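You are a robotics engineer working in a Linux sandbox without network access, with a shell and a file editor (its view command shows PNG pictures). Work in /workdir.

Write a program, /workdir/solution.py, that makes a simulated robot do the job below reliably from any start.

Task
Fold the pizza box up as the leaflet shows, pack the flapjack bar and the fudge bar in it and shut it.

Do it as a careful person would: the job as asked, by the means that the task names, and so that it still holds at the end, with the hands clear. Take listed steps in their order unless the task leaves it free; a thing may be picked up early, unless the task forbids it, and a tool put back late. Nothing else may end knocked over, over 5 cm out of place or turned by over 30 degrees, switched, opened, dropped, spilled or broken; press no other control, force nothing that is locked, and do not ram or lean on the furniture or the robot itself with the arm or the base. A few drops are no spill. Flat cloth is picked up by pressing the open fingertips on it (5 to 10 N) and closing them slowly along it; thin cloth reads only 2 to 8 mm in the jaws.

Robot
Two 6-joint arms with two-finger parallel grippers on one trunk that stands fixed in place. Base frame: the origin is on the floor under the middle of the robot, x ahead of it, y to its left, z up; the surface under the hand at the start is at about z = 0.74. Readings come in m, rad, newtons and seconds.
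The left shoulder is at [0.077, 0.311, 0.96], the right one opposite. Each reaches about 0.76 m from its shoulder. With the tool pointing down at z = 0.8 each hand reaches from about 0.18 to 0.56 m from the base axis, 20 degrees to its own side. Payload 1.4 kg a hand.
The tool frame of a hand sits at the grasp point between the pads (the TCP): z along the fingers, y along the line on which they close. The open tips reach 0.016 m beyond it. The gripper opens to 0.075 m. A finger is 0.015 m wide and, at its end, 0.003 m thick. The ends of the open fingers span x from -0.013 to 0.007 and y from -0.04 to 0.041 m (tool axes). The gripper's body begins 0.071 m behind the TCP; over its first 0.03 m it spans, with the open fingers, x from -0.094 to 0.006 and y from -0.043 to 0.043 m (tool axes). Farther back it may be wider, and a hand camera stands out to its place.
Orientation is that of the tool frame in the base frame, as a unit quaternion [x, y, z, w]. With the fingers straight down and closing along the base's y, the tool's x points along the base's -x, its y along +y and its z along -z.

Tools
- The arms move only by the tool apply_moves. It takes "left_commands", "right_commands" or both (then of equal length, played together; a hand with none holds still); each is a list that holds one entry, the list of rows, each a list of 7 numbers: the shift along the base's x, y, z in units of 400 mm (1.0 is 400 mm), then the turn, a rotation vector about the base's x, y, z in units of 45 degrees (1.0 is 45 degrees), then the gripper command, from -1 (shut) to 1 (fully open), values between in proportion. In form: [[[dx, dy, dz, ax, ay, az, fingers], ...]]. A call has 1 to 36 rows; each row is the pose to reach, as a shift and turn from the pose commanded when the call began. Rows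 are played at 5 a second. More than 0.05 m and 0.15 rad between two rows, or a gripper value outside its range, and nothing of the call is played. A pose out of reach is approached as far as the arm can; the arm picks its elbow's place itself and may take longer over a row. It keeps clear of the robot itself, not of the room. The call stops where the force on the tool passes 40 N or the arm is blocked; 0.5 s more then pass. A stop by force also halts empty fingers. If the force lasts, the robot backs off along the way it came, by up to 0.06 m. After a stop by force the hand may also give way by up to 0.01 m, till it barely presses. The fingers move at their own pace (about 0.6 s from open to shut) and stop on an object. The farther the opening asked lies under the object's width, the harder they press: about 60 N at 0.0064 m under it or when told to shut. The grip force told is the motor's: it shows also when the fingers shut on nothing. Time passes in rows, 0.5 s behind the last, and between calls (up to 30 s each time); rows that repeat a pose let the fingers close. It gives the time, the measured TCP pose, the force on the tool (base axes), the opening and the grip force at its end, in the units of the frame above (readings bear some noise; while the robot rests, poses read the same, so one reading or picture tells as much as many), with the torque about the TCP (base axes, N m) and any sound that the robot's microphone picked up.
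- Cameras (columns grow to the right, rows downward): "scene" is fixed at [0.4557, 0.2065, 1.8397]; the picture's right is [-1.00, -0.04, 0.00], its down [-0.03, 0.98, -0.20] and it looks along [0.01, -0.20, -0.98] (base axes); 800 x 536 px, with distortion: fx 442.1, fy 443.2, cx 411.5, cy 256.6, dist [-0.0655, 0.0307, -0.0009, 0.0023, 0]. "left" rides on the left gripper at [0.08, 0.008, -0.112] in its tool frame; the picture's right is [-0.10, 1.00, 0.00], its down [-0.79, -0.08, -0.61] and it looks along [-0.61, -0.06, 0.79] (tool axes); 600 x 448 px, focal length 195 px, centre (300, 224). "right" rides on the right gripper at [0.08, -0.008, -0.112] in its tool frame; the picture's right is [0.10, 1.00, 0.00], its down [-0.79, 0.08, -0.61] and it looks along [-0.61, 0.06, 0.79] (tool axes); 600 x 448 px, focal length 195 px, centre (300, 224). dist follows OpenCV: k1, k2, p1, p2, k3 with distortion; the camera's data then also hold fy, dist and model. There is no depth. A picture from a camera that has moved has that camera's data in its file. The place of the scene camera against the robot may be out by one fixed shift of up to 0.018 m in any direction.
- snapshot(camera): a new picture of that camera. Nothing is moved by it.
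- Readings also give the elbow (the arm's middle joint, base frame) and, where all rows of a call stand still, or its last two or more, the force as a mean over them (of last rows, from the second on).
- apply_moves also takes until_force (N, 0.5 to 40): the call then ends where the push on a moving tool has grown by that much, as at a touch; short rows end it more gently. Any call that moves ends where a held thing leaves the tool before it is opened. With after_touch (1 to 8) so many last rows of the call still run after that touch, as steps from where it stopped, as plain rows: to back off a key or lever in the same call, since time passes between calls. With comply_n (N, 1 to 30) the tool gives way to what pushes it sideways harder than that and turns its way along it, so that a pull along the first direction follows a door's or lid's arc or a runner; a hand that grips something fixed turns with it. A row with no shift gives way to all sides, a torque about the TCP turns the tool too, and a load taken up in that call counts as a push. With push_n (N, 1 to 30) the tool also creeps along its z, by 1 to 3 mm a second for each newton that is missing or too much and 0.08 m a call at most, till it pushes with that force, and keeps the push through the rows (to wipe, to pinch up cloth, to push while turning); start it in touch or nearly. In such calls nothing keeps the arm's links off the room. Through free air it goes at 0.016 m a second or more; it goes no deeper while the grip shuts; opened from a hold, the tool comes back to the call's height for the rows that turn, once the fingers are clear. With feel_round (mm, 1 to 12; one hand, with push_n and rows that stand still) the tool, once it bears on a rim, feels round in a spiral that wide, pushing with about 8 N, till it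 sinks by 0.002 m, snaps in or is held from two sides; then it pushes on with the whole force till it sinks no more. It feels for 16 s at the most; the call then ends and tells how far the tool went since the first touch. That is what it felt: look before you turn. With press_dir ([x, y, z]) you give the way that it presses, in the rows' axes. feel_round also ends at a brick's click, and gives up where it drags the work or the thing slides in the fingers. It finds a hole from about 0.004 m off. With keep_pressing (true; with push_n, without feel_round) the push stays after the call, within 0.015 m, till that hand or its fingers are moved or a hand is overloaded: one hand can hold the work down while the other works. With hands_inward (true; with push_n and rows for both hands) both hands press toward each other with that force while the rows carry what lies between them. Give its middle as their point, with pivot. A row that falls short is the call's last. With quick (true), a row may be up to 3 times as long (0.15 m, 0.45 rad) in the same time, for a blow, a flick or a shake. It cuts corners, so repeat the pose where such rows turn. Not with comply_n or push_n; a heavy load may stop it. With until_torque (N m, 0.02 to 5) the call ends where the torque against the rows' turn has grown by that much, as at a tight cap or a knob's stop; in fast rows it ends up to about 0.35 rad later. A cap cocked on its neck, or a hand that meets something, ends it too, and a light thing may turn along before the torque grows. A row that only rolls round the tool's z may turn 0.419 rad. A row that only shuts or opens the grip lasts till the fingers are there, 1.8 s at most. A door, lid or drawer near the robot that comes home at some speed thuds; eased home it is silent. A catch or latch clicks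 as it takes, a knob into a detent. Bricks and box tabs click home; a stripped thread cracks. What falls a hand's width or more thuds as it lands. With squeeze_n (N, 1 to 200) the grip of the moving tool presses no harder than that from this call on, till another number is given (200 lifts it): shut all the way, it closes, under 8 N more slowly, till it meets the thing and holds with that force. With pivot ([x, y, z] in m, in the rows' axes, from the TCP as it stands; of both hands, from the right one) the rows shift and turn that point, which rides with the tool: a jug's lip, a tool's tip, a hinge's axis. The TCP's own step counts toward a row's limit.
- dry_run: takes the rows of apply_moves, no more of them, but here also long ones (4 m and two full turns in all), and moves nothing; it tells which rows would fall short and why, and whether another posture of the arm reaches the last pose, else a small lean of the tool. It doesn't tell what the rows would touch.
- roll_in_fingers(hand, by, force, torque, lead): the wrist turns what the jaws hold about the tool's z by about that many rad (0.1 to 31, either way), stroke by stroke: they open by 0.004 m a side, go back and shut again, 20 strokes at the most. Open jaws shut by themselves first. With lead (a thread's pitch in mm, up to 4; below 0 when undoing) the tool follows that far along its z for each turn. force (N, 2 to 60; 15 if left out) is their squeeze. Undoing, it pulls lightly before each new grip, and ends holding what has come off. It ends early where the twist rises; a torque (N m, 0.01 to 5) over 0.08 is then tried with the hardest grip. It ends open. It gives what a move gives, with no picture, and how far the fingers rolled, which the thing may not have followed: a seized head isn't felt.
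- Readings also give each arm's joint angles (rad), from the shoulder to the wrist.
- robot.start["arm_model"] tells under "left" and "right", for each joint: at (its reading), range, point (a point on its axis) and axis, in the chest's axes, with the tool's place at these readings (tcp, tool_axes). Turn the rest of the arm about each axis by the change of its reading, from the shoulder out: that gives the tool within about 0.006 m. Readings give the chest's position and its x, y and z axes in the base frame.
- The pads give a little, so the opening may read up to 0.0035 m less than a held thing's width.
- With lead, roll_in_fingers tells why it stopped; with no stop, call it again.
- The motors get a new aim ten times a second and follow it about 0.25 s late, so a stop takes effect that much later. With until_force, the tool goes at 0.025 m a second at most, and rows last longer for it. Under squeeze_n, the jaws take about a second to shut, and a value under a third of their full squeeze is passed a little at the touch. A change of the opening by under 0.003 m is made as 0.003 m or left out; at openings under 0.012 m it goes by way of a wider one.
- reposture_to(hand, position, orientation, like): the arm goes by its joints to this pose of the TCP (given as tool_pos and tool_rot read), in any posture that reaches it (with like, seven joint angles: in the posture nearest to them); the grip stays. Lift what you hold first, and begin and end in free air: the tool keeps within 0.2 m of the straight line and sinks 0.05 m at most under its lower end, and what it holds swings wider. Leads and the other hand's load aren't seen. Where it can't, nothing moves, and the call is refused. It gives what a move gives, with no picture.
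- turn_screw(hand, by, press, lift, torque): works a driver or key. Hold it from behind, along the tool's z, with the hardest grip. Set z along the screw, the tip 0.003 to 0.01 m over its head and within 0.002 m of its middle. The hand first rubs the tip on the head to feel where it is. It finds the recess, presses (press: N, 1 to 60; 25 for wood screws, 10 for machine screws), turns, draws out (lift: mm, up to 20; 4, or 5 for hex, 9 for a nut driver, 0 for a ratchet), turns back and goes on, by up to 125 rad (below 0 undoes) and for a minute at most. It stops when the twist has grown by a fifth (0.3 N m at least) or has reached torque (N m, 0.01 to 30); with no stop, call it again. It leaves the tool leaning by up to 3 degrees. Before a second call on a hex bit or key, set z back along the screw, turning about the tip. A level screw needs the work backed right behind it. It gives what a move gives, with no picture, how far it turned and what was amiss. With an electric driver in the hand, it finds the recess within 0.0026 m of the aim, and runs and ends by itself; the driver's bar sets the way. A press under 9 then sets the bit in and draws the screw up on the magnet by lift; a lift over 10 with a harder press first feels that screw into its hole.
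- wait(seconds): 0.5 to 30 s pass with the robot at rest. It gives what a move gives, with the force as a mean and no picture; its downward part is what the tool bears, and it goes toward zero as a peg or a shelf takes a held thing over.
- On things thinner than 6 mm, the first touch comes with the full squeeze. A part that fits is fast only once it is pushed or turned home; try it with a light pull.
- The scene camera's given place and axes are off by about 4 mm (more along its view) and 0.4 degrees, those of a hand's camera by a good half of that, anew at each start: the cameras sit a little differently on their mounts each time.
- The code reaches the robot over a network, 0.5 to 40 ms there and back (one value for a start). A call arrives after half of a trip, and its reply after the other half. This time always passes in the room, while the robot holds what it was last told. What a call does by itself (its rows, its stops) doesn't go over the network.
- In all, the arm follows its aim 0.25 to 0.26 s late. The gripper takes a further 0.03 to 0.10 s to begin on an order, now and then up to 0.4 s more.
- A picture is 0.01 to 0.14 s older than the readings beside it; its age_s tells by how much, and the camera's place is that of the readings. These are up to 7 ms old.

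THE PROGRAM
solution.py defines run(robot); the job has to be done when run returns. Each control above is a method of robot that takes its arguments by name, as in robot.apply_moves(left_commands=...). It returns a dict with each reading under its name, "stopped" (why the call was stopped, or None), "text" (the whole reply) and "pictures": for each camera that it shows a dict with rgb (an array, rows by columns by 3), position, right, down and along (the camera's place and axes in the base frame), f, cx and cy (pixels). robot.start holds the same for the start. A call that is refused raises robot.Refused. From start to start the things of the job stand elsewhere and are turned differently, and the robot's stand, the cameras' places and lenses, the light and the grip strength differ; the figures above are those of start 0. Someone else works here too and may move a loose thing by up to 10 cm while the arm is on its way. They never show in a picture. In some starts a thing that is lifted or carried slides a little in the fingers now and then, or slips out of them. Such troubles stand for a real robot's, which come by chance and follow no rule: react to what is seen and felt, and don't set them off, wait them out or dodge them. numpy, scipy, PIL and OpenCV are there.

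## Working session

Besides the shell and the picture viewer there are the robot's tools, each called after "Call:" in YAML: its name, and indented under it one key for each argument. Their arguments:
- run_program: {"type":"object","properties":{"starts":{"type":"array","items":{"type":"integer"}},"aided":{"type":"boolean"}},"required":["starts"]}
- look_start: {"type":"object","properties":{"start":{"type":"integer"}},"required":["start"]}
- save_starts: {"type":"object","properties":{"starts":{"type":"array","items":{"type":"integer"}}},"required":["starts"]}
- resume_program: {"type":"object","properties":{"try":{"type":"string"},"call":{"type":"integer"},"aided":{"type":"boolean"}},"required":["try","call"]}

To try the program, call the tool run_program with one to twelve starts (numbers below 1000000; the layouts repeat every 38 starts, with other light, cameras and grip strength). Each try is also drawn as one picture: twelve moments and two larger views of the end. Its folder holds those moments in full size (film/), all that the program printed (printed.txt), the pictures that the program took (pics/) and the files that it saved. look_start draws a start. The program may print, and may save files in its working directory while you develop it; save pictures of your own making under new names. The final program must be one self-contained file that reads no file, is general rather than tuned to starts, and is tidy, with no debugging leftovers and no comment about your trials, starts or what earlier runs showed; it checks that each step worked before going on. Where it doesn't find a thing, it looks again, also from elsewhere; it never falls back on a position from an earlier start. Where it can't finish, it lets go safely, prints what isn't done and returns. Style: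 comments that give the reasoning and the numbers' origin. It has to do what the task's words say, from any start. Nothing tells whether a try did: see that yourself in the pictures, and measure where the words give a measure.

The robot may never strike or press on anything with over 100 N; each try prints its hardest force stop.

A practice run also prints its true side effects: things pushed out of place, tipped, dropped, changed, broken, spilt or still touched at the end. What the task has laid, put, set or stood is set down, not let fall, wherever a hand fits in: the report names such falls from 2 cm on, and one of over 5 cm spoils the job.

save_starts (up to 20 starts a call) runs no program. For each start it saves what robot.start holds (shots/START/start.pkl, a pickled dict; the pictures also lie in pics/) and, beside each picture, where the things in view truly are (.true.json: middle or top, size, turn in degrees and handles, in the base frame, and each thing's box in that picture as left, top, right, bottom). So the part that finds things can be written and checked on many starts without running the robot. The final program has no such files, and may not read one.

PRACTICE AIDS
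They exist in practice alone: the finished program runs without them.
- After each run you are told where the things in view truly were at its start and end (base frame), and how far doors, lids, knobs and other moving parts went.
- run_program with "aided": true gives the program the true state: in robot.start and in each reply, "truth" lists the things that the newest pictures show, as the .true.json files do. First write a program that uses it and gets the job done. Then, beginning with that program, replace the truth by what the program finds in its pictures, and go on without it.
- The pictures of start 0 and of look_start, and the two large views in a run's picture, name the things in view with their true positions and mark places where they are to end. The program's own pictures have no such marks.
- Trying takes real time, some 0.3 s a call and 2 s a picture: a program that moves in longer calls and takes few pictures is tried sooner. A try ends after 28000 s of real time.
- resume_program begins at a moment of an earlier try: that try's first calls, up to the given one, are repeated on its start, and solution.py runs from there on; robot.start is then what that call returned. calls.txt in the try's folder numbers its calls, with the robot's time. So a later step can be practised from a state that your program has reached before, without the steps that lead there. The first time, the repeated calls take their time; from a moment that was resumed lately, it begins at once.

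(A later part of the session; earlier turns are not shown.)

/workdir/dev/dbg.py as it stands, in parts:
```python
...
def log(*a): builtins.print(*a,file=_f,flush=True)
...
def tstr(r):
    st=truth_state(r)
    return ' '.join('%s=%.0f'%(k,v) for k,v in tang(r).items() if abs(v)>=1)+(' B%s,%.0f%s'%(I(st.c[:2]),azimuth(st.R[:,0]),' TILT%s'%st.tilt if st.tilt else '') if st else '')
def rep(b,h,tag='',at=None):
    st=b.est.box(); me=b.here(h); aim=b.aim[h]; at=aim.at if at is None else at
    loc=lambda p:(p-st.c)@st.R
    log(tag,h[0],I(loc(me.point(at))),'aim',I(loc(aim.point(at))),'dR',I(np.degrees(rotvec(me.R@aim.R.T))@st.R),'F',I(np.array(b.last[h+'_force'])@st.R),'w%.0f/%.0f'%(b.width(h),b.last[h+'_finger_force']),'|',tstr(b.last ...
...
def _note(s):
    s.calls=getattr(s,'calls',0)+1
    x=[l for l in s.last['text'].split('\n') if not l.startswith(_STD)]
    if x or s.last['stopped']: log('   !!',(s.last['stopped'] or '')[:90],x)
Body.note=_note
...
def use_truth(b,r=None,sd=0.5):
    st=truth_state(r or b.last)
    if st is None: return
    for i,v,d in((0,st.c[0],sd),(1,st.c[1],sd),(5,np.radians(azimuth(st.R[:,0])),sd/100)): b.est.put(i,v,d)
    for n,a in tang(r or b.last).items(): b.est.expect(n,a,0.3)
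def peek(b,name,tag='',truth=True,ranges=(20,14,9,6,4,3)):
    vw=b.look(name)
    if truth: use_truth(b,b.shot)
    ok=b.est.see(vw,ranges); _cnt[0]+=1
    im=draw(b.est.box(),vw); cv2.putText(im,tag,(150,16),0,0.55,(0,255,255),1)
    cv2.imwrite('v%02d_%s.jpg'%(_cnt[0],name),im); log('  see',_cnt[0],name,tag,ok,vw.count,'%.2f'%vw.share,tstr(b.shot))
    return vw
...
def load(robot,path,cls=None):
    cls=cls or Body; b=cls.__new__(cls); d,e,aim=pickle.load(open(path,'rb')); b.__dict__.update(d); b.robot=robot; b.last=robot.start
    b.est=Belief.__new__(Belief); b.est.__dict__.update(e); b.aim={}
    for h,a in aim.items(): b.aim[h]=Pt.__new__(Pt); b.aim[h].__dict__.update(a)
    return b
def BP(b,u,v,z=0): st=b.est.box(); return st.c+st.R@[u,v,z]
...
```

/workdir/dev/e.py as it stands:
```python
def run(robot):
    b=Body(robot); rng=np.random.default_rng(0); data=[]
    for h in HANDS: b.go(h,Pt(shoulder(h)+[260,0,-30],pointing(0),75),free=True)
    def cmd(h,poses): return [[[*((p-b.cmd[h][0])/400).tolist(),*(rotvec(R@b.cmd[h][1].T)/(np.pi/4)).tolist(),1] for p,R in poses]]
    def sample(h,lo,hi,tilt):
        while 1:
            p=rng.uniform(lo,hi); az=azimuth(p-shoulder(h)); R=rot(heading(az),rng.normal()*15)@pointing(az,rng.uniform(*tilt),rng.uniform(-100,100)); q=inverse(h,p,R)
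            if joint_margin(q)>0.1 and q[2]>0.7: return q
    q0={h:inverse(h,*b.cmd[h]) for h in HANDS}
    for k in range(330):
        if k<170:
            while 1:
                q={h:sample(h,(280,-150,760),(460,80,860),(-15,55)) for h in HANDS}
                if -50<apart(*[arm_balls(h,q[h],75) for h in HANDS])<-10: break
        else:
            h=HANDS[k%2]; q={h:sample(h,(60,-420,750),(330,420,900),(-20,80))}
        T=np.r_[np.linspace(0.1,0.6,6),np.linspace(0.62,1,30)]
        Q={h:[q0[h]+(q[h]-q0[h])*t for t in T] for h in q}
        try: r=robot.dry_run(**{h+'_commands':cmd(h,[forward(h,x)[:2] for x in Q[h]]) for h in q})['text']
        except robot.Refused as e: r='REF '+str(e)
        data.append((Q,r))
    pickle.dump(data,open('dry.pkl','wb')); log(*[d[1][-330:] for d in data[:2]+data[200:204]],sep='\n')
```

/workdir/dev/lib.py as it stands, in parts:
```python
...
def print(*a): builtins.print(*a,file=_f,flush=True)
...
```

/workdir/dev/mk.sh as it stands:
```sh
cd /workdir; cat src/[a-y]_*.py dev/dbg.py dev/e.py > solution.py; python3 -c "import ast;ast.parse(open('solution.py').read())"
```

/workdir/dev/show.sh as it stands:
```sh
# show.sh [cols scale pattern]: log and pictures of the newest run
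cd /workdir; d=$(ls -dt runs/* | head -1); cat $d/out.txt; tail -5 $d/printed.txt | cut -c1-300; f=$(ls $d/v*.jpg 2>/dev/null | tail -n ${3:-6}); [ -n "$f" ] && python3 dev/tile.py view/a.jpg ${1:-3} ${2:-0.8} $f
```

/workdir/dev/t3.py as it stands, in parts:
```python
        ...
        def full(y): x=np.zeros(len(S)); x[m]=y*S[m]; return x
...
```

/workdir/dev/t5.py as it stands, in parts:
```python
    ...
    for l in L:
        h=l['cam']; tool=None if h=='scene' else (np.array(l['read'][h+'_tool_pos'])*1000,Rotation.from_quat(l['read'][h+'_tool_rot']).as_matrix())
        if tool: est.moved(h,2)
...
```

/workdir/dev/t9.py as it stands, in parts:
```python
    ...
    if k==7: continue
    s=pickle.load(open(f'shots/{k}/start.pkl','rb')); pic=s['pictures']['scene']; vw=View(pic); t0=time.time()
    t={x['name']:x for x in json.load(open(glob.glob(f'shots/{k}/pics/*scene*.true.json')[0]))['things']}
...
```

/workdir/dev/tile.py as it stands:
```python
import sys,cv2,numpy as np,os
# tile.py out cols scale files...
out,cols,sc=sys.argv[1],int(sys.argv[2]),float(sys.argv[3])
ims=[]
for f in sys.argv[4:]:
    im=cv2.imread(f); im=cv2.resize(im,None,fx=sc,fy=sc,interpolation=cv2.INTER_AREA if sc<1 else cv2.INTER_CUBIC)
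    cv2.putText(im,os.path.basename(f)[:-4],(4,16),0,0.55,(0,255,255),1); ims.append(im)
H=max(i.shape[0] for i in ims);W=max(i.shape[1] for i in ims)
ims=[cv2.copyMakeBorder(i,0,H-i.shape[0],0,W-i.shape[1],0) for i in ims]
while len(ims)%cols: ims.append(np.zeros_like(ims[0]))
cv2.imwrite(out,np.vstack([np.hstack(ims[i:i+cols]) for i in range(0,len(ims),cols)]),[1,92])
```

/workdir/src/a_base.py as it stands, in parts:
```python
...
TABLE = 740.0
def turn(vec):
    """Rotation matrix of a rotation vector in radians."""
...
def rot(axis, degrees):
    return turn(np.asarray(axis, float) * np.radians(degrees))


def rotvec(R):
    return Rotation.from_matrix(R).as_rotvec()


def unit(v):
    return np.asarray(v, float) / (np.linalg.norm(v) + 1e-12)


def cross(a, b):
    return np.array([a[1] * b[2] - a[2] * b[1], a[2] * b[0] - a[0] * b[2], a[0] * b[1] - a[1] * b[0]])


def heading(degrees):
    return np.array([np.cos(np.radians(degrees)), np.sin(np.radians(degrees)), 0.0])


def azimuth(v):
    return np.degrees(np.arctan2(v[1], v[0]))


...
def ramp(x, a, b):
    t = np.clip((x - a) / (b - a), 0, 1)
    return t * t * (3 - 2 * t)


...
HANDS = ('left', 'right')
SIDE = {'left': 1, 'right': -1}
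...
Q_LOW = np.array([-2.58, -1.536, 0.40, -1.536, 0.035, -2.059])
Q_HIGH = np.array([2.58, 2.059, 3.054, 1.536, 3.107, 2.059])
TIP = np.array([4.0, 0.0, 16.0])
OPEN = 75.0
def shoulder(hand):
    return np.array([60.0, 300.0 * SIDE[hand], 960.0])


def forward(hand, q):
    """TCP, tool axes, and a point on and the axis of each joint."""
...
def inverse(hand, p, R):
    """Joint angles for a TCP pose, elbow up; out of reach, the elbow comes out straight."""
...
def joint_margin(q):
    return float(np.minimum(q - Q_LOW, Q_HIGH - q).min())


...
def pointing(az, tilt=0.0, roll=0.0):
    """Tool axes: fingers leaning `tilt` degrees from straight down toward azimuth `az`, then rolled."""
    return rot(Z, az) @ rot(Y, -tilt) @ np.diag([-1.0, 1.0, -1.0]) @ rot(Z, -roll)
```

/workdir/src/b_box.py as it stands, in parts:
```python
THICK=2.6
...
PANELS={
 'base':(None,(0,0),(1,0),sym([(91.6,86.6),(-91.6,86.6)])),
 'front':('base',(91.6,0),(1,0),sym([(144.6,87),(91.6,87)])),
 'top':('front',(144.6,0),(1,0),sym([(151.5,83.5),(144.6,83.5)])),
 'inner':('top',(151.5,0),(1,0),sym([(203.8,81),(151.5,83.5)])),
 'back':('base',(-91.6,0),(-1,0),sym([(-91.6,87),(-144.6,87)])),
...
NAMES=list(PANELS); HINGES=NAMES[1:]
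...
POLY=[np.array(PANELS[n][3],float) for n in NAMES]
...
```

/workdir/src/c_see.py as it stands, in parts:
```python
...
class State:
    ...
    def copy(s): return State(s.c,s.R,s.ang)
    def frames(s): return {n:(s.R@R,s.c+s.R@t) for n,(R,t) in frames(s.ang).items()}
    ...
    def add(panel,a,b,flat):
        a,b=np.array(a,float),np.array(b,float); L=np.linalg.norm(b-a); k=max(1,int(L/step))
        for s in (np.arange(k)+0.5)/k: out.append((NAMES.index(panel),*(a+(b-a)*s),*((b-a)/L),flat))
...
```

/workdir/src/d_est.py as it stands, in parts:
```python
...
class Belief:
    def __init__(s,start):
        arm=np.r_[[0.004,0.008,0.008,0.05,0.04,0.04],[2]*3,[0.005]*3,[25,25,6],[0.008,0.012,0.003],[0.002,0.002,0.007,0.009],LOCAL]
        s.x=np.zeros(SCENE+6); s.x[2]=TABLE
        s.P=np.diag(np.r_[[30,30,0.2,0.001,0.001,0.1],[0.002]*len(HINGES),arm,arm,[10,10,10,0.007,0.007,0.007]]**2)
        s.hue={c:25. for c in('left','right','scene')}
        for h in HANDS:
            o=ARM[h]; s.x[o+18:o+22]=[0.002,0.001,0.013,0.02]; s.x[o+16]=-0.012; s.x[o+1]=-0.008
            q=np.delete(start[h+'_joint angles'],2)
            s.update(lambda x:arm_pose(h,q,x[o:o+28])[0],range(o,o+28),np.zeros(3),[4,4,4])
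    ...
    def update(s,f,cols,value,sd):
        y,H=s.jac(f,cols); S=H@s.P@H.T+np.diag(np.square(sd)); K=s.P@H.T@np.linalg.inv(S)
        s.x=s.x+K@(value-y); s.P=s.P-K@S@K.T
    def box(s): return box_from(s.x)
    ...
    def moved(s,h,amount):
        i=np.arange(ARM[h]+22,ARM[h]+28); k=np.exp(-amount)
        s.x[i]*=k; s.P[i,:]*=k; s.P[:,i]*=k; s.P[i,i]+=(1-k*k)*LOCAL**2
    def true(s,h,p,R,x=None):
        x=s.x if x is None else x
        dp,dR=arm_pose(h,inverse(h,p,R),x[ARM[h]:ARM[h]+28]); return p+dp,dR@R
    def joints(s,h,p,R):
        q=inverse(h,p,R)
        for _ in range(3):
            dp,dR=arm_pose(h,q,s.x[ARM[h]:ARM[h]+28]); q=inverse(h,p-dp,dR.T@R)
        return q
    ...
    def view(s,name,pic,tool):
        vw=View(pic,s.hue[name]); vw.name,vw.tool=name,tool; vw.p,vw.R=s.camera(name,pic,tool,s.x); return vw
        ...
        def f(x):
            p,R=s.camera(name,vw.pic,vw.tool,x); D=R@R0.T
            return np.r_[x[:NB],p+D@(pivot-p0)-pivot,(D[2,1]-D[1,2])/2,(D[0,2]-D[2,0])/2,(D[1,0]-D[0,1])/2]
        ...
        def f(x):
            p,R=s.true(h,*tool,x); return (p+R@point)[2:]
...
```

```bash
cd /workdir; cat > src/d_room.py <<'EOF'
# ---------------------------------------------------------------- what the arms must keep clear of
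def _hand_balls():
    balls=[]
    for z,x0,x1,r in((14,-4,3,2),(7,-7,2,2.7),(-1,-11,1,3.7),(-10,-18,0,5),(-20,-27,-1,6),(-31,-44,-2,7.5),(-43,-72,-4,9),(-57,-84,-6,12)):
        for x in np.linspace(x0,x1,int((x1-x0)/(1.5*r+3))+2): balls+=[(x,s*r,z,r,s) for s in(1,-1)]
    balls+=[(x,y,-74,15,0) for x in(-80,-57,-33,-10) for y in(-28,0,28)]
    balls+=[(-44,0,z,31,0) for z in(-100,-130)]+[(x,0,-124,8,0) for x in(0,18,36,54)]+[(80,0,-118,27,0)]
    return np.array(balls,float)
BALLS=_hand_balls()
LINK_R=np.r_[[45]*4,[42]*5,[42,40,40]]
RADII=np.r_[BALLS[:,3],LINK_R]
FINGER=np.r_[BALLS[:,4],LINK_R*0]
DEPTH=np.r_[16-BALLS[:,2],LINK_R*0+300]
BIG=(RADII>=8)|(DEPTH<3)
CHEST=np.array([162.,390.,800.,858.])
def arm_balls(h,q,w):
    p,R,pts,_=forward(h,q); c=BALLS[:,:3].copy(); c[:,1]+=BALLS[:,4]*w/2
    t=np.array([0.25,0.5,0.75,1])[:,None]; s=np.array([0.2,0.4,0.6,0.8,0.9])[:,None]; e=np.array([0,0.5,1])[:,None]
    return np.vstack([p+c@R.T,pts[1]+(pts[2]-pts[1])*t,pts[2]+(pts[3]-pts[2])*s,pts[3]+(pts[4]-pts[3])*e])
def apart(a,b):
    return float((np.linalg.norm(a[BIG][:,None]-b[BIG][None],axis=2)-RADII[BIG][:,None]-RADII[BIG]).min())
def outside(*beyond):
    """Distance to a solid, from the distances beyond its faces; negative within."""
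    e=np.array(beyond); return np.sqrt((np.maximum(e,0)**2).sum(0))+np.minimum(e.max(0),0)
def _edges():
    out=np.zeros((len(POLY),8,3)); out[:,:,2]=-1e3
    for i,P in enumerate(POLY):
        E=np.roll(P,-1,0)-P; n=np.c_[E[:,1],-E[:,0]]/np.linalg.norm(E,axis=1)[:,None]; out[i,:len(P)]=np.c_[n,-(n*P).sum(1)]
    return out
EDGES=_edges()
class Card:
    """The box in one state, ready for distance checks."""
    def __init__(s,state):
        F=state.frames(); s.R=np.array([F[n][0] for n in NAMES]); s.t=np.array([F[n][1] for n in NAMES])
    def gaps(s,P):
        L=(P[None]-s.t[:,None])@s.R
        out=np.maximum((L[...,:2]@EDGES[:,:,:2].transpose(0,2,1)+EDGES[:,None,:,2]).max(2),0)
        return np.hypot(out,L[...,2])-THICK/2
class Room:
    def __init__(s,edge,leaflet,bars):
        s.edge,s.leaflet,s.bars=edge,leaflet,bars
    def on_table(s,P): return P@heading(s.edge[0])-s.edge[1]
    def off_leaflet(s,P):
        L=(P-[*s.leaflet[:2],TABLE])@rot(Z,s.leaflet[2]); n=unit([-SHEET[2],0,SHEET[1]])
        return outside(np.maximum(L@n,np.maximum(-L[...,0],L[...,0]-200)),abs(L[...,1])-SHEET[0]/2,L[...,2]-SHEET[2])
    def off_bars(s,P,but=None):
        gap=np.full(P.shape[:-1],1e3)
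        for n,(x,y,yaw) in s.bars.items():
            if n!=but: L=(P-[x,y,TABLE])@rot(Z,yaw); gap=np.minimum(gap,outside(abs(L[...,0])-BAR[0]/2,abs(L[...,1])-BAR[1]/2,L[...,2]-BAR[2]-THICK))
        return gap
    @staticmethod
    def off_chest(P): return outside(P[...,0]-CHEST[0],abs(P[...,1])-CHEST[1],np.maximum(CHEST[2]-P[...,2],P[...,2]-CHEST[3]))
    def spare(s,P,card,touch=None,other=None,bar=None):
        """The least clearance (mm) beyond what errors of pose may use up. With `touch`, the fingers may meet the table and those panels."""
        body=FINGER==0; gaps=card.gaps(P)-RADII-np.where(body,8,3); table=P[:,2]-TABLE-RADII-np.where(body,10,0)
        if touch is not None:
            gaps[np.ix_([NAMES.index(n) for n in touch],~body)]=1e3; table[DEPTH<25]=1e3
        s.why={'card':gaps.min(),'table':table.min(),'chest':(s.off_chest(P)-RADII).min()-14,'leaflet':(s.off_leaflet(P)-RADII).min()-20,
               'bar':(s.off_bars(P,bar)-RADII).min()-6,'arm':1e3 if other is None else apart(P,other)-18}
        return float(min(s.why.values()))
EOF
cat > src/e_move.py <<'EOF'
FRICTION=np.radians([0.27,0.8,0.5,0.4,0.47,0.45])
STIFF=np.array([80,80,80,40,10,10.])
OTHER={'left':'right','right':'left'}
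class Stuck(Exception): pass
class Pt:
    """A way point: tool point `at` is at p; R tool axes; w opening; f force the tool is to put on things; grip: opening asked for"""
    def __init__(s,p,R,w,at=TIP,f=(0,0,0),grip=None):
        s.R=R; s.w=w; s.at=np.array(at,float); s.f=np.array(f,float); s.tcp=np.array(p,float)-R@s.at; s.grip=w if grip is None else grip
    def point(s,at=None): return s.tcp+s.R@(s.at if at is None else at)
    def but(s,shift=(0,0,0),w=None,f=None,grip=None):
        return Pt(s.point()+shift,s.R,s.w if w is None else w,s.at,s.f if f is None else f,grip if grip is not None or w is not None else s.grip)
def finger(sign,w): return TIP+[0,sign*w/2,0]
def between(a,b,step,spin=6.):
    pa,pb=a.point(b.at),b.point(); d=rotvec(b.R@a.R.T)
    n=max(1,int(np.ceil(max(np.linalg.norm(pb-pa)/step,np.linalg.norm(b.tcp-a.tcp)/36,np.degrees(np.linalg.norm(d))/spin,np.linalg.norm(b.f-a.f)/6,abs(b.w-a.w)/max(step*1.5,6))-1e-6)))
    return [Pt(pa+(pb-pa)*t,turn(d*t)@a.R,a.w+(b.w-a.w)*t,b.at,a.f+(b.f-a.f)*t,a.grip+(b.grip-a.grip)*t) for t in np.arange(1,n+1)/n]
def pose_of(h,q,w): return Pt(*forward(h,q)[:2],w,np.zeros(3))
def rest_pose(h): return Pt(shoulder(h)+heading(20*SIDE[h])*215+Z*15,pointing(20*SIDE[h]),OPEN)
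def ease(q):
    """Room left in the joints, in mm of the same worth as clearance: the wrist sags by some degrees, and a straight elbow is weak."""
    return 150*float(min((np.minimum(q-Q_LOW,Q_HIGH-q)-[0.05,0.05,0.3,0.1,0.15,0.1]).min(),1))
class Body:
    def __init__(s,robot):
        s.robot=robot; s.last=robot.start; s.est=Belief(robot.start); s.room=None
        s.cmd={h:s.read(h) for h in HANDS}; s.aim={h:s.here(h) for h in HANDS}
        s.lead={h:np.zeros(6) for h in HANDS}; s.bias={h:np.zeros(6) for h in HANDS}; s.fric={h:FRICTION.copy() for h in HANDS}
        s.q={h:inverse(h,*s.read(h)) for h in HANDS}; s.lost=set()
    def read(s,h): return np.array(s.last[h+'_tool_pos'])*1000,Rotation.from_quat(s.last[h+'_tool_rot']).as_matrix()
    def width(s,h): return s.last[h+'_width']*1000
    def here(s,h):
        p,R=s.est.true(h,*s.read(h)); return Pt(p,R,min(s.width(h),OPEN),np.zeros(3))
    def balls(s,h,pt=None):
        pt=pt or s.aim[h]; return arm_balls(h,inverse(h,pt.tcp,pt.R),pt.w)
    def spare(s,h,pt,card,touch=None,other=None,bar=None):
        q=inverse(h,pt.tcp,pt.R); room=ease(q)
        if room<-15: return room-max(0,np.linalg.norm(forward(h,q)[0]-pt.tcp))
        return min(room,s.room.spare(arm_balls(h,q,pt.w),card,touch,other,bar))
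    def path(s,h,pts,step=30.,spin=6.):
        out=[s.aim[h]]
        for p in pts: out+=between(out[-1],p,step,spin)
        return out[1:]
    def row(s,h,pt):
        q=s.est.joints(h,pt.tcp,pt.R); s.lead[h]=np.clip(s.lead[h]+(q-s.q[h])/0.003,-1,1); s.q[h]=q
        p,R,pts,ax=forward(h,q); tau=np.cross(ax,p+R@pt.at-pts)@pt.f/1000
        p,R,_,_=forward(h,np.clip(q+s.fric[h]*s.lead[h]+s.bias[h]+tau/STIFF,Q_LOW+0.02,Q_HIGH-0.02))
        return p,R,pt
    def play(s,paths,free=False,**kw):
        rows={h:[s.row(h,p) for p in v] for h,v in paths.items()}; n=max(len(v) for v in rows.values())
        rows={h:v+v[-1:]*(n-len(v)) for h,v in rows.items()}
        i=0
        while i<n:
            out=[]; prev={h:s.cmd[h] for h in rows}
            while i<n:
                d={h:(rows[h][i][0]-prev[h][0],rotvec(rows[h][i][1]@prev[h][1].T)) for h in rows}
                k=int(max(max(np.linalg.norm(a)/48,np.linalg.norm(b)/0.144) for a,b in d.values()))+1
                if out and (len(out)+k>36 or any(np.trace(rows[h][i][1]@s.cmd[h][1].T)<-0.7 for h in rows)): break
                for t in np.arange(1,k+1)/k: out.append({h:(prev[h][0]+d[h][0]*t,turn(d[h][1]*t)@prev[h][1],rows[h][i][2]) for h in rows})
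                prev={h:rows[h][i][:2] for h in rows}; i+=1
            args={h+'_commands':[[[*((r[h][0]-s.cmd[h][0])/400).tolist(),*(rotvec(r[h][1]@s.cmd[h][1].T)/(np.pi/4)).tolist(),float(np.clip(2*r[h][2].grip/OPEN-1,-1,1))] for r in out]] for h in rows}
            was={h:s.read(h) for h in rows}
            s.last=s.robot.apply_moves(**args,**kw); s.note()
            for h in rows:
                s.cmd[h]=out[-1][h][:2]; s.aim[h]=out[-1][h][2]; p,R=s.read(h)
                s.est.moved(h,np.linalg.norm(p-was[h][0])/120+np.linalg.norm(rotvec(R@was[h][1].T))/0.7+0.03)
            if s.last['stopped']:
                for h in rows:
                    s.cmd[h]=s.read(h); grip=s.aim[h].grip; s.aim[h]=s.here(h); s.aim[h].grip=grip; s.q[h]=inverse(h,*s.read(h)); s.lead[h]*=0; s.lost.add(h)
                return False
        if free:
            for h in rows:
                e=np.clip(s.q[h]-inverse(h,*s.read(h)),-0.02,0.02); e[1:4]*=ramp(s.q[h][2],0.6,1.0)
                s.bias[h]+=0.25*e; s.fric[h]=np.clip(s.fric[h]+0.2*e*s.lead[h],0.4*FRICTION,2*FRICTION)
        return True
    def note(s): pass
    def go(s,h,*pts,step=30.,spin=6.,**kw): return s.play({h:s.path(h,pts,step,spin)},**kw)
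    def resync(s,h):
        """After a stop the robot's commanded pose is unknown; a move by the joints sets it anew."""
        p,R,_=s.row(h,s.aim[h])
        try: s.last=s.robot.reposture_to(hand=h,position=(p/1000).tolist(),orientation=Rotation.from_matrix(R).as_quat().tolist(),like=list(s.last[h+'_joint angles']))
        except s.robot.Refused: return
        s.cmd[h]=(p,R); s.lost.discard(h); s.note()
    def route(s,h,goal):
        """Poses that lead by the joints from the present pose to the goal, directly or over higher ones, and their clearance."""
        start=s.aim[h]; card=Card(s.est.box()); other=s.balls(OTHER[h]); ik=lambda p:inverse(h,p.tcp,p.R)
        a,z=ik(start),ik(goal); home=ik(rest_pose(h))
        def raised(q,by): return q+np.array([0,-0.3,0.05,0.05,0,0])*by
        def tucked(q): return np.r_[q[0],home[1:5],q[5]]
        vias=[[],[raised((a+z)/2,0.5)]]+[[raised(a,k),raised(z,k)] for k in(0.35,0.8,1.4)]+[[raised(a,k),tucked(a),tucked(z),raised(z,k)] for k in(0,0.4,0.9)]+[[raised(a,k),home,raised(z,k)] for k in(0,0.4,0.9)]
        best=(-np.inf,None); ends=[s.spare(h,p,card,None,other) for p in(start,goal)]
        for via in vias:
            qs=[a]
            for q in via+[z]:
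                n=int(max(abs(q-qs[-1])/[0.07,0.07,0.09,0.12,0.12,0.135]))+1; qs+=list(np.linspace(qs[-1],q,n+1)[1:])
            k=np.arange(len(qs)); ws=start.w+(goal.w-start.w)*np.minimum(k/min(k[-1],5),1)
            need=np.minimum(14,np.minimum(ends[0]-2+3*k,ends[1]-2+3*k[::-1]))
            lack=min(min(s.room.spare(arm_balls(h,q,w),card,None,other)-m,300*joint_margin(q)) for q,w,m in zip(qs,ws,need))
            if lack>best[0]: best=(lack,[pose_of(h,q,w) for q,w in zip(qs[1:-1],ws[1:-1])]+[goal])
            if lack>=0: break
        return best
    def travel(s,h,goal):
        lack,pts=s.route(h,goal)
        if lack<-14 and np.linalg.norm(s.aim[OTHER[h]].tcp-rest_pose(OTHER[h]).tcp)>5 and not s.aim[OTHER[h]].f.any():
            s.play({OTHER[h]:s.route(OTHER[h],rest_pose(OTHER[h]))[1]}); lack,pts=s.route(h,goal)
        if lack<-14: raise Stuck('no clear way for the %s arm'%h)
        ok=s.play({h:pts},free=h not in s.lost,squeeze_n=200)
        if h in s.lost: s.resync(h)
        return ok
    def look(s,name):
        r=s.robot.snapshot(camera=name); s.shot=r
        return s.est.view(name,r['pictures'][name],None if name=='scene' else s.read(name))
def search(score,*ranges,draws=150,seed=0):
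    """The best arguments for score(): random draws from the ranges (lists are choices), then smaller and smaller steps from the best."""
    dice=np.random.default_rng(seed)
    def draw(near=None,size=1):
        return [(r[dice.integers(len(r))] if near is None else near[i]) if isinstance(r,list) else dice.uniform(*r) if near is None
                else float(np.clip(near[i]+dice.normal()*size*(r[1]-r[0]),*r)) for i,r in enumerate(ranges)]
    found=sorted(((score(*x),x) for x in(draw() for _ in range(draws))),key=lambda f:-f[0])[:3]
    for k in range(draws):
        i=k%3 if k<draws//2 else int(np.argmax([f[0] for f in found])); x=draw(found[i][1],0.15*(1-k/draws)+0.015); v=score(*x)
        if v>found[i][0]: found[i]=(v,x)
    return max(found,key=lambda f:f[0])
EOF
cat > src/f_fold.py <<'EOF'
KEEP,GIVE=0.586,13.5
LENGTH={'side+':53.,'side-':53.,'wing+':45.3,'wing-':45.3,'flap':44.9,'inner':59.2}
SPAN={'side+':(-70,70),'side-':(-70,70),'wing+':(-280,-213),'wing-':(-280,-213),'flap':(-50,50),'inner':(-18,18)}
def crease_frame(st,name,along=0):
    """A point of the crease, the flat direction away from the parent panel, the axis of folding, and the parent's upper normal."""
    parent,p,d,_=PANELS[name]; R,t=st.frames()[parent]; d=np.array([*d,0.]); p=np.array([*p,0.])+abs(d[[1,0,2]])*along
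    return t+R@p,R@d,R@cross(d,Z),R[:,2]
def with_angles(st,angles):
    st=st.copy(); st.ang.update(angles); return st
def tool_axes(closing,pitch):
    return rot(closing,pitch)@np.array([cross(closing,-Z),closing,-Z]).T
def lowest(R,sign,w):
    """The lowest corner of a finger's flat end."""
    return finger(sign,w)-X*10*ramp(R[2,0],-0.1,0.1)
def pinch_steps(L,d,start,goal,most,lean0=0.):
    """(flap angle, lean of the hand, opening) while one fingertip pins the card d inside the crease and the other carries the flap's edge round."""
    out=[]; A=np.array([-d,THICK/2]); lean=lean0
    for th in np.r_[np.arange(start,goal,1.),goal]:
        E=L*heading(th)[:2]-A; psi,far=azimuth(E),np.linalg.norm(E)
        if not out: overlap=far*np.sin(np.radians(psi-lean0))
        stuck=psi-np.degrees(np.arcsin(min(overlap/far,1)))
        lean=max(lean,min(max(min(stuck,lean+1) if th-lean<58 else 0,th-78),most))
        if lean>=most and th-lean<48: out.append((th,lean,out[-1][2])); break
        w=max(far*np.cos(np.radians(psi-lean))+THICK/2*abs(np.sin(np.radians(th-lean))),0)
        if th>90+lean: w=(d*np.sin(np.radians(th))+THICK)/np.sin(np.radians(th-lean))
        out.append((th,lean,w))
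    return np.array(out)
class Pinch:
    def __init__(s,st,name,h,sign,along,pitch):
        s.h,s.sign,s.name=h,sign,name; s.hinge='top' if name=='inner' else name
        s.p,s.out,s.axis,_=crease_frame(st,s.hinge,along); s.out=unit(s.out*[1,1,0]); s.axis=cross(s.out,Z); s.p[2]=TABLE+THICK; s.R=tool_axes(s.out*sign,pitch)
    def pose(s,d,lean,w,press=0,grip=None,up=0):
        return Pt(s.p-s.out*d+Z*up,rot(s.axis,lean)@s.R,w,lowest(s.R,-s.sign,w),-Z*press,grip)
def plan_pinch(b,name,st=None,hands=HANDS,most=46):
    st=st or b.est.box(); now=st.ang[name]; L=LENGTH[name]; touch=(name,PANELS[name][0],'front','top')
    cards=[Card(with_angles(st,{name:a})) for a in(now,max(now,60),150)]
    def score(h,sign,along,pitch):
        P=Pinch(st,name,h,sign,along,pitch); m=np.inf
        for pt,c in((P.pose(20,most,55),1),(P.pose(15,-3,OPEN),0),(P.pose(45,most-6,10),2),(P.pose(20,0,OPEN,up=70),0)):
            m=min(m,b.spare(h,pt,cards[c],touch))
            if m<-15: break
        return min(m,12)+0.1*min(m,40)-0.12*abs(pitch)-abs(along-np.mean(SPAN[name]))*0.02+min(b.room.on_table(P.p-P.out*15)-15,0)
    return search(score,list(hands),[1,-1],SPAN[name],(-40,40),draws=100)
EOF
cat > dev/off.py <<'EOF'
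import pickle,glob,json,sys,time
exec(''.join(open(f).read() for f in sorted(glob.glob('/workdir/src/[a-y]_*.py'))))
np.set_printoptions(suppress=True,linewidth=200,precision=1)
I=lambda v:','.join('%.0f'%x for x in np.ravel(v))
LAY=pickle.load(open('/workdir/dev/layouts.pkl','rb')); LAY[14]['edge']=(0,175); LAY[29]['edge']=(-45,172); LAY[34]['edge']=(-45,122); LAY[27]['edge']=(-45,125)
class R0: pass
def body(k):
    r=R0(); r.start=pickle.load(open(f'/workdir/shots/{k}/start.pkl','rb')); b=Body(r); L=LAY[k]; b.room=Room(L['edge'],L['leaf'],dict(L['bars']))
    b.est.x[:2]=L['box'][:2]; b.est.x[5]=np.radians(L['box'][2]); b.aim={h:rest_pose(h) for h in HANDS}; return b
def fmt(r): return '%.0f:'%r[0]+','.join(x[0] if isinstance(x,str) else '%.0f'%x for x in r[1])
EOF
cat > dev/t10.py <<'EOF'
exec(open('/workdir/dev/off.py').read())
for a in((53,17,0,170,46,-3),(53,18,7,170,46),(53,26,33,170,46),(53,45,74,170,46),(45,25,7,170,46)): print(a,[I(x) for x in pinch_steps(*a)[::12]],I(pinch_steps(*a)[-1]))
for k in list(LAY)[::2]:
    b=body(k); t=time.time(); print(k,I(LAY[k]['box']),[fmt(plan_pinch(b,n)) for n in LENGTH],'%.1f'%(time.time()-t))
EOF
python3 dev/t10.py
```

```text
(53, 17, 0, 170, 46, -3) ['0,-3,70', '12,6,70', '24,15,69', '36,24,67', '48,34,65', '60,44,63'] 64,46,62
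(53, 18, 7, 170, 46) ['7,0,71', '19,9,70', '31,18,69', '43,27,67', '55,36,64', '67,46,62'] 68,46,62
(53, 26, 33, 170, 46) ['33,0,71', '45,8,68', '57,15,65', '69,22,61', '81,29,56', '93,37,51', '105,38,41', '117,39,32', '129,46,25', '141,46,19', '153,46,15', '165,46,11'] 170,46,9
(53, 45, 74, 170, 46) ['74,0,61', '86,8,57', '98,20,54', '110,32,50', '122,44,44', '134,46,33', '146,46,28', '158,46,21', '170,46,13'] 170,46,13
(45, 25, 7, 170, 46) ['7,0,70', '19,8,69', '31,15,67', '43,23,65', '55,31,62', '67,39,59'] 77,46,56
0 442,-146,53 ['13:r,1,-2,-5', '13:r,-1,-5,0', '6:r,1,-213,16', '1:r,-1,-213,-4', '12:r,-1,-50,1', '-5:l,1,0,-27'] 1.9
2 393,-17,41 ['13:r,1,1,-0', '13:r,-1,2,-0', '-18:r,1,-220,6', '-20:l,-1,-229,26', '-19:r,-1,-40,-7', '-2:l,1,18,-5'] 1.6
4 464,-81,22 ['13:r,1,-19,-0', '13:r,-1,-2,-3', '3:r,1,-213,19', '4:r,-1,-213,19', '-17:r,-1,1,0', '-21:r,1,-4,38'] 1.7
6 507,-208,119 ['-22:r,1,-27,39', '-21:r,1,-30,36', '-23:r,1,-213,36', '-18:r,-1,-234,6', '-20:r,1,6,26', '-1:r,1,13,0'] 1.1
9 403,-129,26 ['13:r,1,2,-0', '13:r,-1,1,-0', '-20:r,1,-223,20', '-19:r,-1,-244,-15', '-37:r,-1,-50,36', '-6:l,1,12,-32'] 1.5
11 389,-167,40 ['13:r,1,4,-0', '13:r,-1,1,-0', '-18:r,1,-218,9', '-20:l,-1,-235,31', '-2:r,-1,-48,23', '-1:r,-1,18,0'] 1.7
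13 351,-205,51 ['13:r,1,13,-0', '-16:r,-1,70,-0', '-28:r,1,-213,15', '-21:r,-1,-228,36', '2:r,-1,-13,20', '-1:r,-1,7,-0'] 1.6
15 424,-205,8 ['13:r,1,2,-0', '13:r,-1,1,-0', '-6:r,1,-213,26', '-13:r,-1,-217,30', '-28:r,-1,39,-40', '-21:r,1,-4,38'] 1.4
17 506,-183,76 ['-9:r,-1,11,28', '-9:r,1,-60,25', '-31:r,1,-280,40', '-2:r,-1,-280,8', '13:r,-1,3,-0', '-5:r,1,4,-25'] 1.6
19 361,-73,37 ['13:r,1,4,-0', '13:r,-1,1,-0', '-19:r,1,-229,-16', '-19:l,-1,-244,-22', '-36:r,-1,-47,40', '-3:l,1,13,-9'] 1.5
21 404,-72,34 ['13:r,1,2,-0', '13:r,-1,1,-0', '-19:r,1,-221,11', '-20:l,-1,-217,23', '-18:r,-1,-50,-1', '-4:l,1,18,-18'] 1.5
23 352,-190,28 ['13:r,1,4,-0', '13:r,-1,1,-0', '-18:r,-1,-260,-10', '-18:r,-1,-217,4', '-21:r,1,-19,-31', '-1:r,-1,7,-0'] 1.7
25 379,-199,39 ['13:r,1,4,-0', '13:r,-1,1,-0', '-21:r,1,-213,30', '-21:l,1,-221,-34', '4:r,-1,-49,17', '-1:r,-1,7,-0'] 1.8
27 403,-56,55 ['13:r,1,-4,-0', '13:r,-1,2,-0', '-20:r,-1,-262,-27', '5:r,-1,-213,18', '7:r,-1,-44,15', '-2:l,1,16,-4'] 1.8
29 406,-162,63 ['13:r,1,-3,-4', '13:r,-1,1,-0', '-8:r,1,-213,27', '-12:r,-1,-213,1', '13:r,-1,-7,0', '-3:r,1,6,-10'] 2.0
31 436,-156,19 ['13:r,1,2,-0', '13:r,-1,1,-0', '-3:r,1,-213,24', '-7:r,-1,-213,27', '-30:r,-1,-50,-3', '-21:r,1,-4,38'] 1.6
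33 396,-158,26 ['13:r,1,2,-0', '12:r,-1,-59,-0', '-20:r,1,-215,20', '-20:l,1,-224,21', '-44:r,-1,-50,29', '-6:l,1,14,-34'] 1.6
35 505,-211,78 ['-15:r,-1,26,32', '-21:r,1,-30,36', '-27:r,1,-280,40', '-21:r,1,-254,38', '13:r,-1,-1,-0', '-4:r,1,13,-16'] 1.4
37 470,-183,53 ['12:r,1,-2,-12', '12:r,-1,-33,-1', '7:r,1,-213,5', '13:r,-1,-224,-0', '13:r,-1,-10,-0', '-6:l,1,12,-35'] 1.8
```

```bash
cd /workdir; cat >> src/f_fold.py <<'EOF'
def pinch_pass(b,P,now,goal,press,squeeze,most=46,d=None,hold=0):
    h,L=P.h,LENGTH[P.name]; lean0=-3*(1-ramp(now,1,4))
    d=d or min(OPEN-5-L*np.cos(np.radians(now)),L-9); S=pinch_steps(L,d,now,goal if now>3 else 34,most,lean0); w0=min(S[0,2]+12,OPEN)
    high=L*np.sin(np.radians(now))+14
    above=P.pose(d,lean0,w0,up=high)
    if np.linalg.norm(b.aim[h].point(above.at)-above.point())>60: b.travel(h,P.pose(d,lean0,w0,up=high+25))
    b.go(h,above,step=15,free=True,squeeze_n=200)
    off=(above.point()-b.here(h).point(above.at))*[1,1,0]
    b.go(h,P.pose(d,lean0,w0,up=4).but(off*0.7),P.pose(d,lean0,w0,press),P.pose(d,lean0,w0,press),step=12); rep(b,h,'down')
    rows=b.path(h,[P.pose(d,lean0,S[0,2],press,S[0,2]-8)],step=2.7); rows+=rows[-1:]*2
    t=np.r_[0,np.cumsum(np.maximum(abs(np.diff(S[:,1]))/6,abs(np.diff(S[:,2]))/4))+1e-6]
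    for k in np.linspace(0,t[-1],int(t[-1])+2)[1:]:
        lean,w=np.interp(k,t,S[:,1]),np.interp(k,t,S[:,2]); rows.append(P.pose(d,lean,w,press,max(w-8,0)))
    b.play({h:rows+rows[-1:]*2},squeeze_n=squeeze); rep(b,h,'d%.0f %s'%(d,I(S[-1])))
    for _ in range(hold): b.last=b.robot.wait(seconds=10); log('   hold',tstr(b.last))
    b.go(h,P.pose(d,lean,OPEN,press*0.5),P.pose(d,lean*0.5,OPEN,3),step=12,squeeze_n=200)
    b.go(h,P.pose(d,0,OPEN,up=L*np.sin(np.radians(min(KEEP*(S[-1,0]-GIVE),90)))+16),step=15)
EOF
cat >> dev/dbg.py <<'EOF'
LAY=pickle.load(open('/workdir/dev/layouts.pkl','rb')); LAY[14]['edge']=(0,175); LAY[29]['edge']=(-45,172); LAY[34]['edge']=(-45,122); LAY[27]['edge']=(-45,125)
def aided(robot):
    b=Body(robot); L=LAY[int(os.getcwd().split('start')[-1])%38]; b.room=Room(L['edge'],L['leaf'],dict(L['bars']))
    b.est.x[:2]=L['box'][:2]; b.est.x[5]=np.radians(L['box'][2]); use_truth(b)
    for h in HANDS: b.travel(h,rest_pose(h))
    return b
def fmt(r): return '%.0f:'%r[0]+','.join(x[0] if isinstance(x,str) else '%.0f'%x for x in r[1])
def calib(b,h,u=0,v=0):
    p=BP(b,u,v,110); az=azimuth(p-shoulder(h)); r=np.linalg.norm((p-shoulder(h))[:2]); t=np.clip((r-380)/5,0,40)
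    b.travel(h,Pt(p,pointing(az,t,-35),75)); peek(b,h,ranges=(30,20,12,8,5,4,3))
    b.travel(h,Pt(p-30*Z,pointing(az,t+5,35),75)); peek(b,h)
EOF
cat > dev/e.py <<'EOF'
def run(robot):
    b=aided(robot); calib(b,'right')
    for name in('side-','side+'):
        r=plan_pinch(b,name); log(name,fmt(r)); now=0
        for k in range(7):
            P=Pinch(b.est.box(),name,*r[1])
            if k==0: b.travel(P.h,P.pose(15,0,OPEN,up=30)); peek(b,P.h)
            pinch_pass(b,P,now,168,24 if now<3 else 21,13 if now<3 else 11,hold=3*(now>60))
            peek(b,P.h); now=b.est.box().ang[name]
            if now>84: break
EOF
sh dev/mk.sh
```

```text
(no output)
```

Call:
run_program:
  starts: [2]
  aided: true

```text
start 2: the program ran to its end; ended at 172 s after 71 calls; force stops 0; side effects: none; picture: runs/023_start2/film.png
truly, at the start (base frame, m): pizza box middle [0.393, -0.017, 0.741], turned 131.0 degrees; flapjack bar middle [0.594, 0.215, 0.748], turned -124.0 degrees; pizza box inside top [0.392, -0.018, 0.743], turned 131.0 degrees; fudge bar middle [0.683, 0.07, 0.748], turned 73.0 degrees; pizza box back wall middle [0.304, -0.095, 0.741], turned to -0.0 degrees (shut 90.0, open 0.0); pizza box left back ear middle [0.379, -0.179, 0.741], turned to 0.0 degrees (shut 90.0, open 0.0); pizza box lid middle [0.219, -0.169, 0.741], turned to 0.0 degrees (shut 90.0, open 0.0); pizza box right back ear middle [0.23, -0.009, 0.741], turned to 0.0 degrees (shut 90.0, open 0.0); pizza box left lid wing middle [0.284, -0.249, 0.741], turned to 0.0 degrees (shut 90.0, open 0.0); pizza box right lid wing middle [0.149, -0.094, 0.741], turned to 0.0 degrees (shut 90.0, open 0.0); pizza box left side middle [0.467, -0.102, 0.741], turned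 to -0.0 degrees (shut 90.0, open 0.0); pizza box right side middle [0.318, 0.068, 0.741], turned to -0.0 degrees (shut 90.0, open 0.0); pizza box lid flap middle [0.138, -0.241, 0.741], turned to 0.0 degrees (shut 90.0, open 0.0); pizza box front wall middle [0.482, 0.061, 0.741], turned to -0.0 degrees (shut 90.0, open 0.0); pizza box left front ear middle [0.556, -0.024, 0.741], turned to -0.0 degrees (shut 90.0, open 0.0); pizza box right front ear middle [0.407, 0.146, 0.741], turned to -0.0 degrees (shut 90.0, open 0.0)
truly, at the end (base frame, m): pizza box middle [0.397, -0.027, 0.742], turned 130.0 degrees; flapjack bar middle [0.594, 0.215, 0.748], turned -124.0 degrees; pizza box inside top [0.396, -0.028, 0.743], turned 130.0 degrees; fudge bar middle [0.683, 0.07, 0.748], turned 73.0 degrees; pizza box right side middle [0.341, 0.04, 0.768], turned to 89.1 degrees (shut 90.0, open 0.0); pizza box right front ear middle [0.425, 0.12, 0.768], turned to -14.2 degrees (shut 90.0, open 0.0); pizza box right back ear middle [0.247, -0.03, 0.768], turned to -14.6 degrees (shut 90.0, open 0.0); pizza box front wall middle [0.487, 0.05, 0.742], turned to 0.2 degrees (shut 90.0, open 0.0); pizza box back wall middle [0.307, -0.103, 0.742], turned to -0.0 degrees (shut 90.0, open 0.0); pizza box left side middle [0.452, -0.092, 0.768], turned to 91.5 degrees (shut 90.0, open 0.0); pizza box wall top middle [0.51, 0.069, 0.742], turned to -0.0 degrees (shut 90.0, open 0.0); pizza box inner wall middle [0.532, 0.088, 0.742], turned to -0.0 degrees (shut 90.0, open 0.0); pizza box left front ear middle [0.548, -0.029, 0.768], turned to -28.2 degrees (shut 90.0, open 0.0); pizza box left back ear middle [0.374, -0.177, 0.768], turned to -28.4 degrees (shut 90.0, open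 0.0); pizza box right lid wing middle [0.151, -0.1, 0.742], turned to 0.0 degrees (shut 90.0, open 0.0); pizza box lid middle [0.22, -0.176, 0.741], turned to 0.0 degrees (shut 90.0, open 0.0)
truly, parts that move: pizza box back wall turns from 90 (shut) to 0 (open) degrees: -0 at the start, -0 to 0.1 on the way, -0 at the end; pizza box left back ear turns from 90 (shut) to 0 (open) degrees: 0 at the start, -53.2 to 0 on the way, -28.4 at the end; pizza box lid turns from 90 (shut) to 0 (open) degrees: 0 at the start, -0.1 to 0 on the way, 0 at the end; pizza box right back ear turns from 90 (shut) to 0 (open) degrees: 0 at the start, -33.2 to 0.1 on the way, -14.6 at the end; pizza box left lid wing turns from 90 (shut) to 0 (open) degrees: 0 at the start, 0 to 0 on the way, 0 at the end; pizza box right lid wing turns from 90 (shut) to 0 (open) degrees: 0 at the start, 0 to 0 on the way, 0 at the end; pizza box left side turns from 90 (shut) to 0 (open) degrees: -0 at the start, -0 to 154.3 on the way, 91.5 at the end; pizza box right side turns from 90 (shut) to 0 (open) degrees: -0 at the start, -0 to 149.3 on the way, 89.1 at the end
```

```bash
cd /workdir; sh dev/show.sh 3 0.7 6
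```

```text
  see 1 right  True 218 0.79  B393,-17,41
  see 2 right  True 240 0.89  B393,-17,41
side- 13:r,-1,2,-0
  see 3 right  True 210 0.79  B393,-17,41
down r -5,-71,0 aim 2,-69,3 dR -1,1,0 F -3,3,23 w74/0 |  B393,-17,41
d17 34,23,67 r -5,-66,0 aim 2,-69,3 dR 1,1,-1 F 3,-2,21 w59/0 |  B394,-18,41
  see 4 right  True 207 0.71  B394,-18,41
down r -5,-71,0 aim 2,-70,3 dR -2,2,0 F 2,1,23 w74/0 |  B394,-18,41
d17 34,23,67 r -5,-69,1 aim 2,-70,3 dR 2,1,0 F 2,-3,20 w65/7 | side-=30 B395,-19,41
  see 5 right  True 172 0.81 side-=9 B395,-19,41
down r -3,-70,1 aim 2,-69,3 dR 0,1,0 F 5,-1,17 w74/0 | side-=9 B395,-19,41
   !! stopped in row 13 (right hand): the held thing left the tool; the commanded pose is now th []
d18 69,46,61 r -6,-86,39 aim -6,-86,39 dR 0,0,0 F 0,0,1 w52/0 | side-=29 B392,-16,41
  see 6 right  True 245 0.82 side-=29 B389,-13,42
down r 1,-60,1 aim 2,-63,3 dR 1,0,-1 F -2,-2,21 w75/0 | side-=29 B389,-13,42
d24 168,46,9 r -3,-67,2 aim 2,-63,3 dR 0,1,-1 F 0,-4,21 w10/7 | side-=138 fear-=-6 bear-=-6 B389,-13,42
  see 7 right  True 278 0.79 side-=72 B387,-12,42
down r 0,-41,0 aim 2,-43,3 dR 1,1,-1 F -2,-1,21 w75/0 | side-=72 B387,-12,42
d44 168,46,14 r -3,-50,5 aim 2,-43,3 dR 0,2,0 F 1,-4,20 w20/7 | side-=144 fear-=-21 bear-=-21 B388,-13,42
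   hold side-=150 fear-=-36 bear-=-36 B388,-13,42
   hold side-=153 fear-=-49 bear-=-49 B387,-13,42
   hold side-=154 fear-=-53 bear-=-53 B387,-13,42
  see 8 right  True 221 0.80 side-=92 fear-=-28 bear-=-28 B386,-11,42
side+ 13:r,1,3,-0
  see 9 right  True 188 0.70 side-=92 fear-=-28 B386,-11,42
down r 1,69,0 aim 4,69,3 dR 0,1,0 F -2,0,17 w75/0 | side-=92 fear-=-28 B386,-11,42
d17 34,23,67 r 2,66,-1 aim 4,69,3 dR -2,0,1 F 5,2,22 w61/6 | side+=30 side-=92 fear-=-28 B386,-12,42
  see 10 right  True 158 0.80 side+=10 side-=92 fear-=-28 B386,-12,42
down r 0,68,0 aim 3,69,3 dR 0,1,0 F -2,-1,19 w74/0 | side+=10 side-=92 fear-=-28 B386,-12,42
   !! stopped in row 13 (right hand): the held thing left the tool; the commanded pose is now th []
d18 71,46,60 r -1,85,33 aim -1,85,33 dR 0,0,0 F 9,-2,3 w53/0 | side+=28 side-=92 fear-=-28 B391,-19,42
  see 11 right  True 281 0.87 side+=28 side-=92 fear-=-28 B393,-21,41
down r 2,57,0 aim 3,64,3 dR -2,1,1 F 2,1,21 w75/0 | side+=28 side-=92 fear-=-28 B393,-21,41
d23 168,46,9 r 0,69,0 aim 3,64,3 dR -1,0,1 F 1,6,18 w3/14 | side+=137 side-=92 fear+=-4 fear-=-28 bear+=-4 B393,-21,41
  see 12 right  True 297 0.82 side+=73 side-=92 fear-=-28 bear-=-28 B395,-24,41
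down r 1,37,0 aim 3,43,3 dR -2,1,1 F 2,0,21 w75/0 | side+=73 side-=92 fear-=-28 bear-=-28 B395,-24,41
d44 168,46,14 r 1,48,2 aim 3,43,3 dR -1,1,1 F 2,5,18 w18/7 | side+=144 side-=92 fear+=-16 fear-=-28 bear+=-16 bear-=-28 B394,-24,41
   hold side+=148 side-=92 fear+=-28 fear-=-28 bear+=-28 bear-=-28 B394,-24,41
   hold side+=148 side-=92 fear+=-29 fear-=-28 bear+=-30 bear-=-28 B394,-24,41
   hold side+=149 side-=92 fear+=-33 fear-=-28 bear+=-33 bear-=-28 B394,-24,41
  see 13 right  True 298 0.88 side+=89 side-=92 fear+=-14 fear-=-28 bear+=-15 bear-=-28 B397,-27,40
```

```bash
cd /workdir; grep -m1 -o "held thing.*" -r runs/023_start2/calls.txt runs/023_start2/printed.txt | cut -c1-400; sed -i "s/def pinch_pass(b,P,now,goal,press,squeeze,most=46,d=None,hold=0):/def pinch_pass(b,P,now,goal,press,squeeze,most=46,d=None,hold=0,under=8):/; s/max(w-8,0)/max(w-under,0)/; s/for _ in range(hold): b.last=b.robot.wait(seconds=10); log('   hold',tstr(b.last))/for _ in range(hold): b.last=b.robot.wait(seconds=10)\n    if hold: log('   hold',hold*10,tstr(b.last))/" src/f_fold.py
sed -i "s/(s.last\['stopped'\] or '')\[:90\]/(s.last['stopped'] or '')[:170]/" dev/dbg.py
cat > dev/e.py <<'EOF'
def run(robot):
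    b=aided(robot); calib(b,'right'); t=time.time()
    for name,goal,holds in(('side-',105,(0,1,2,6,18,1)),('side+',125,(12,0,12))):
        r=plan_pinch(b,name); log(name,fmt(r)); now=0; holds=list(holds)
        for k in range(12):
            P=Pinch(b.est.box(),name,*r[1])
            if k==0: b.travel(P.h,P.pose(15,0,OPEN,up=30)); peek(b,P.h)
            if now<22: pinch_pass(b,P,now,58,24 if now<3 else 21,13 if now<3 else 11)
            else: pinch_pass(b,P,now,goal,22,11,d=25,hold=holds.pop(0),under=0)
            peek(b,P.h); now=b.est.box().ang[name]
            if not holds: break
    b.last=robot.wait(seconds=30); log(tstr(b.last)); b.last=robot.wait(seconds=30); log(tstr(b.last),time.time()-t)
EOF
sh dev/mk.sh
```

```text
(no output)
```

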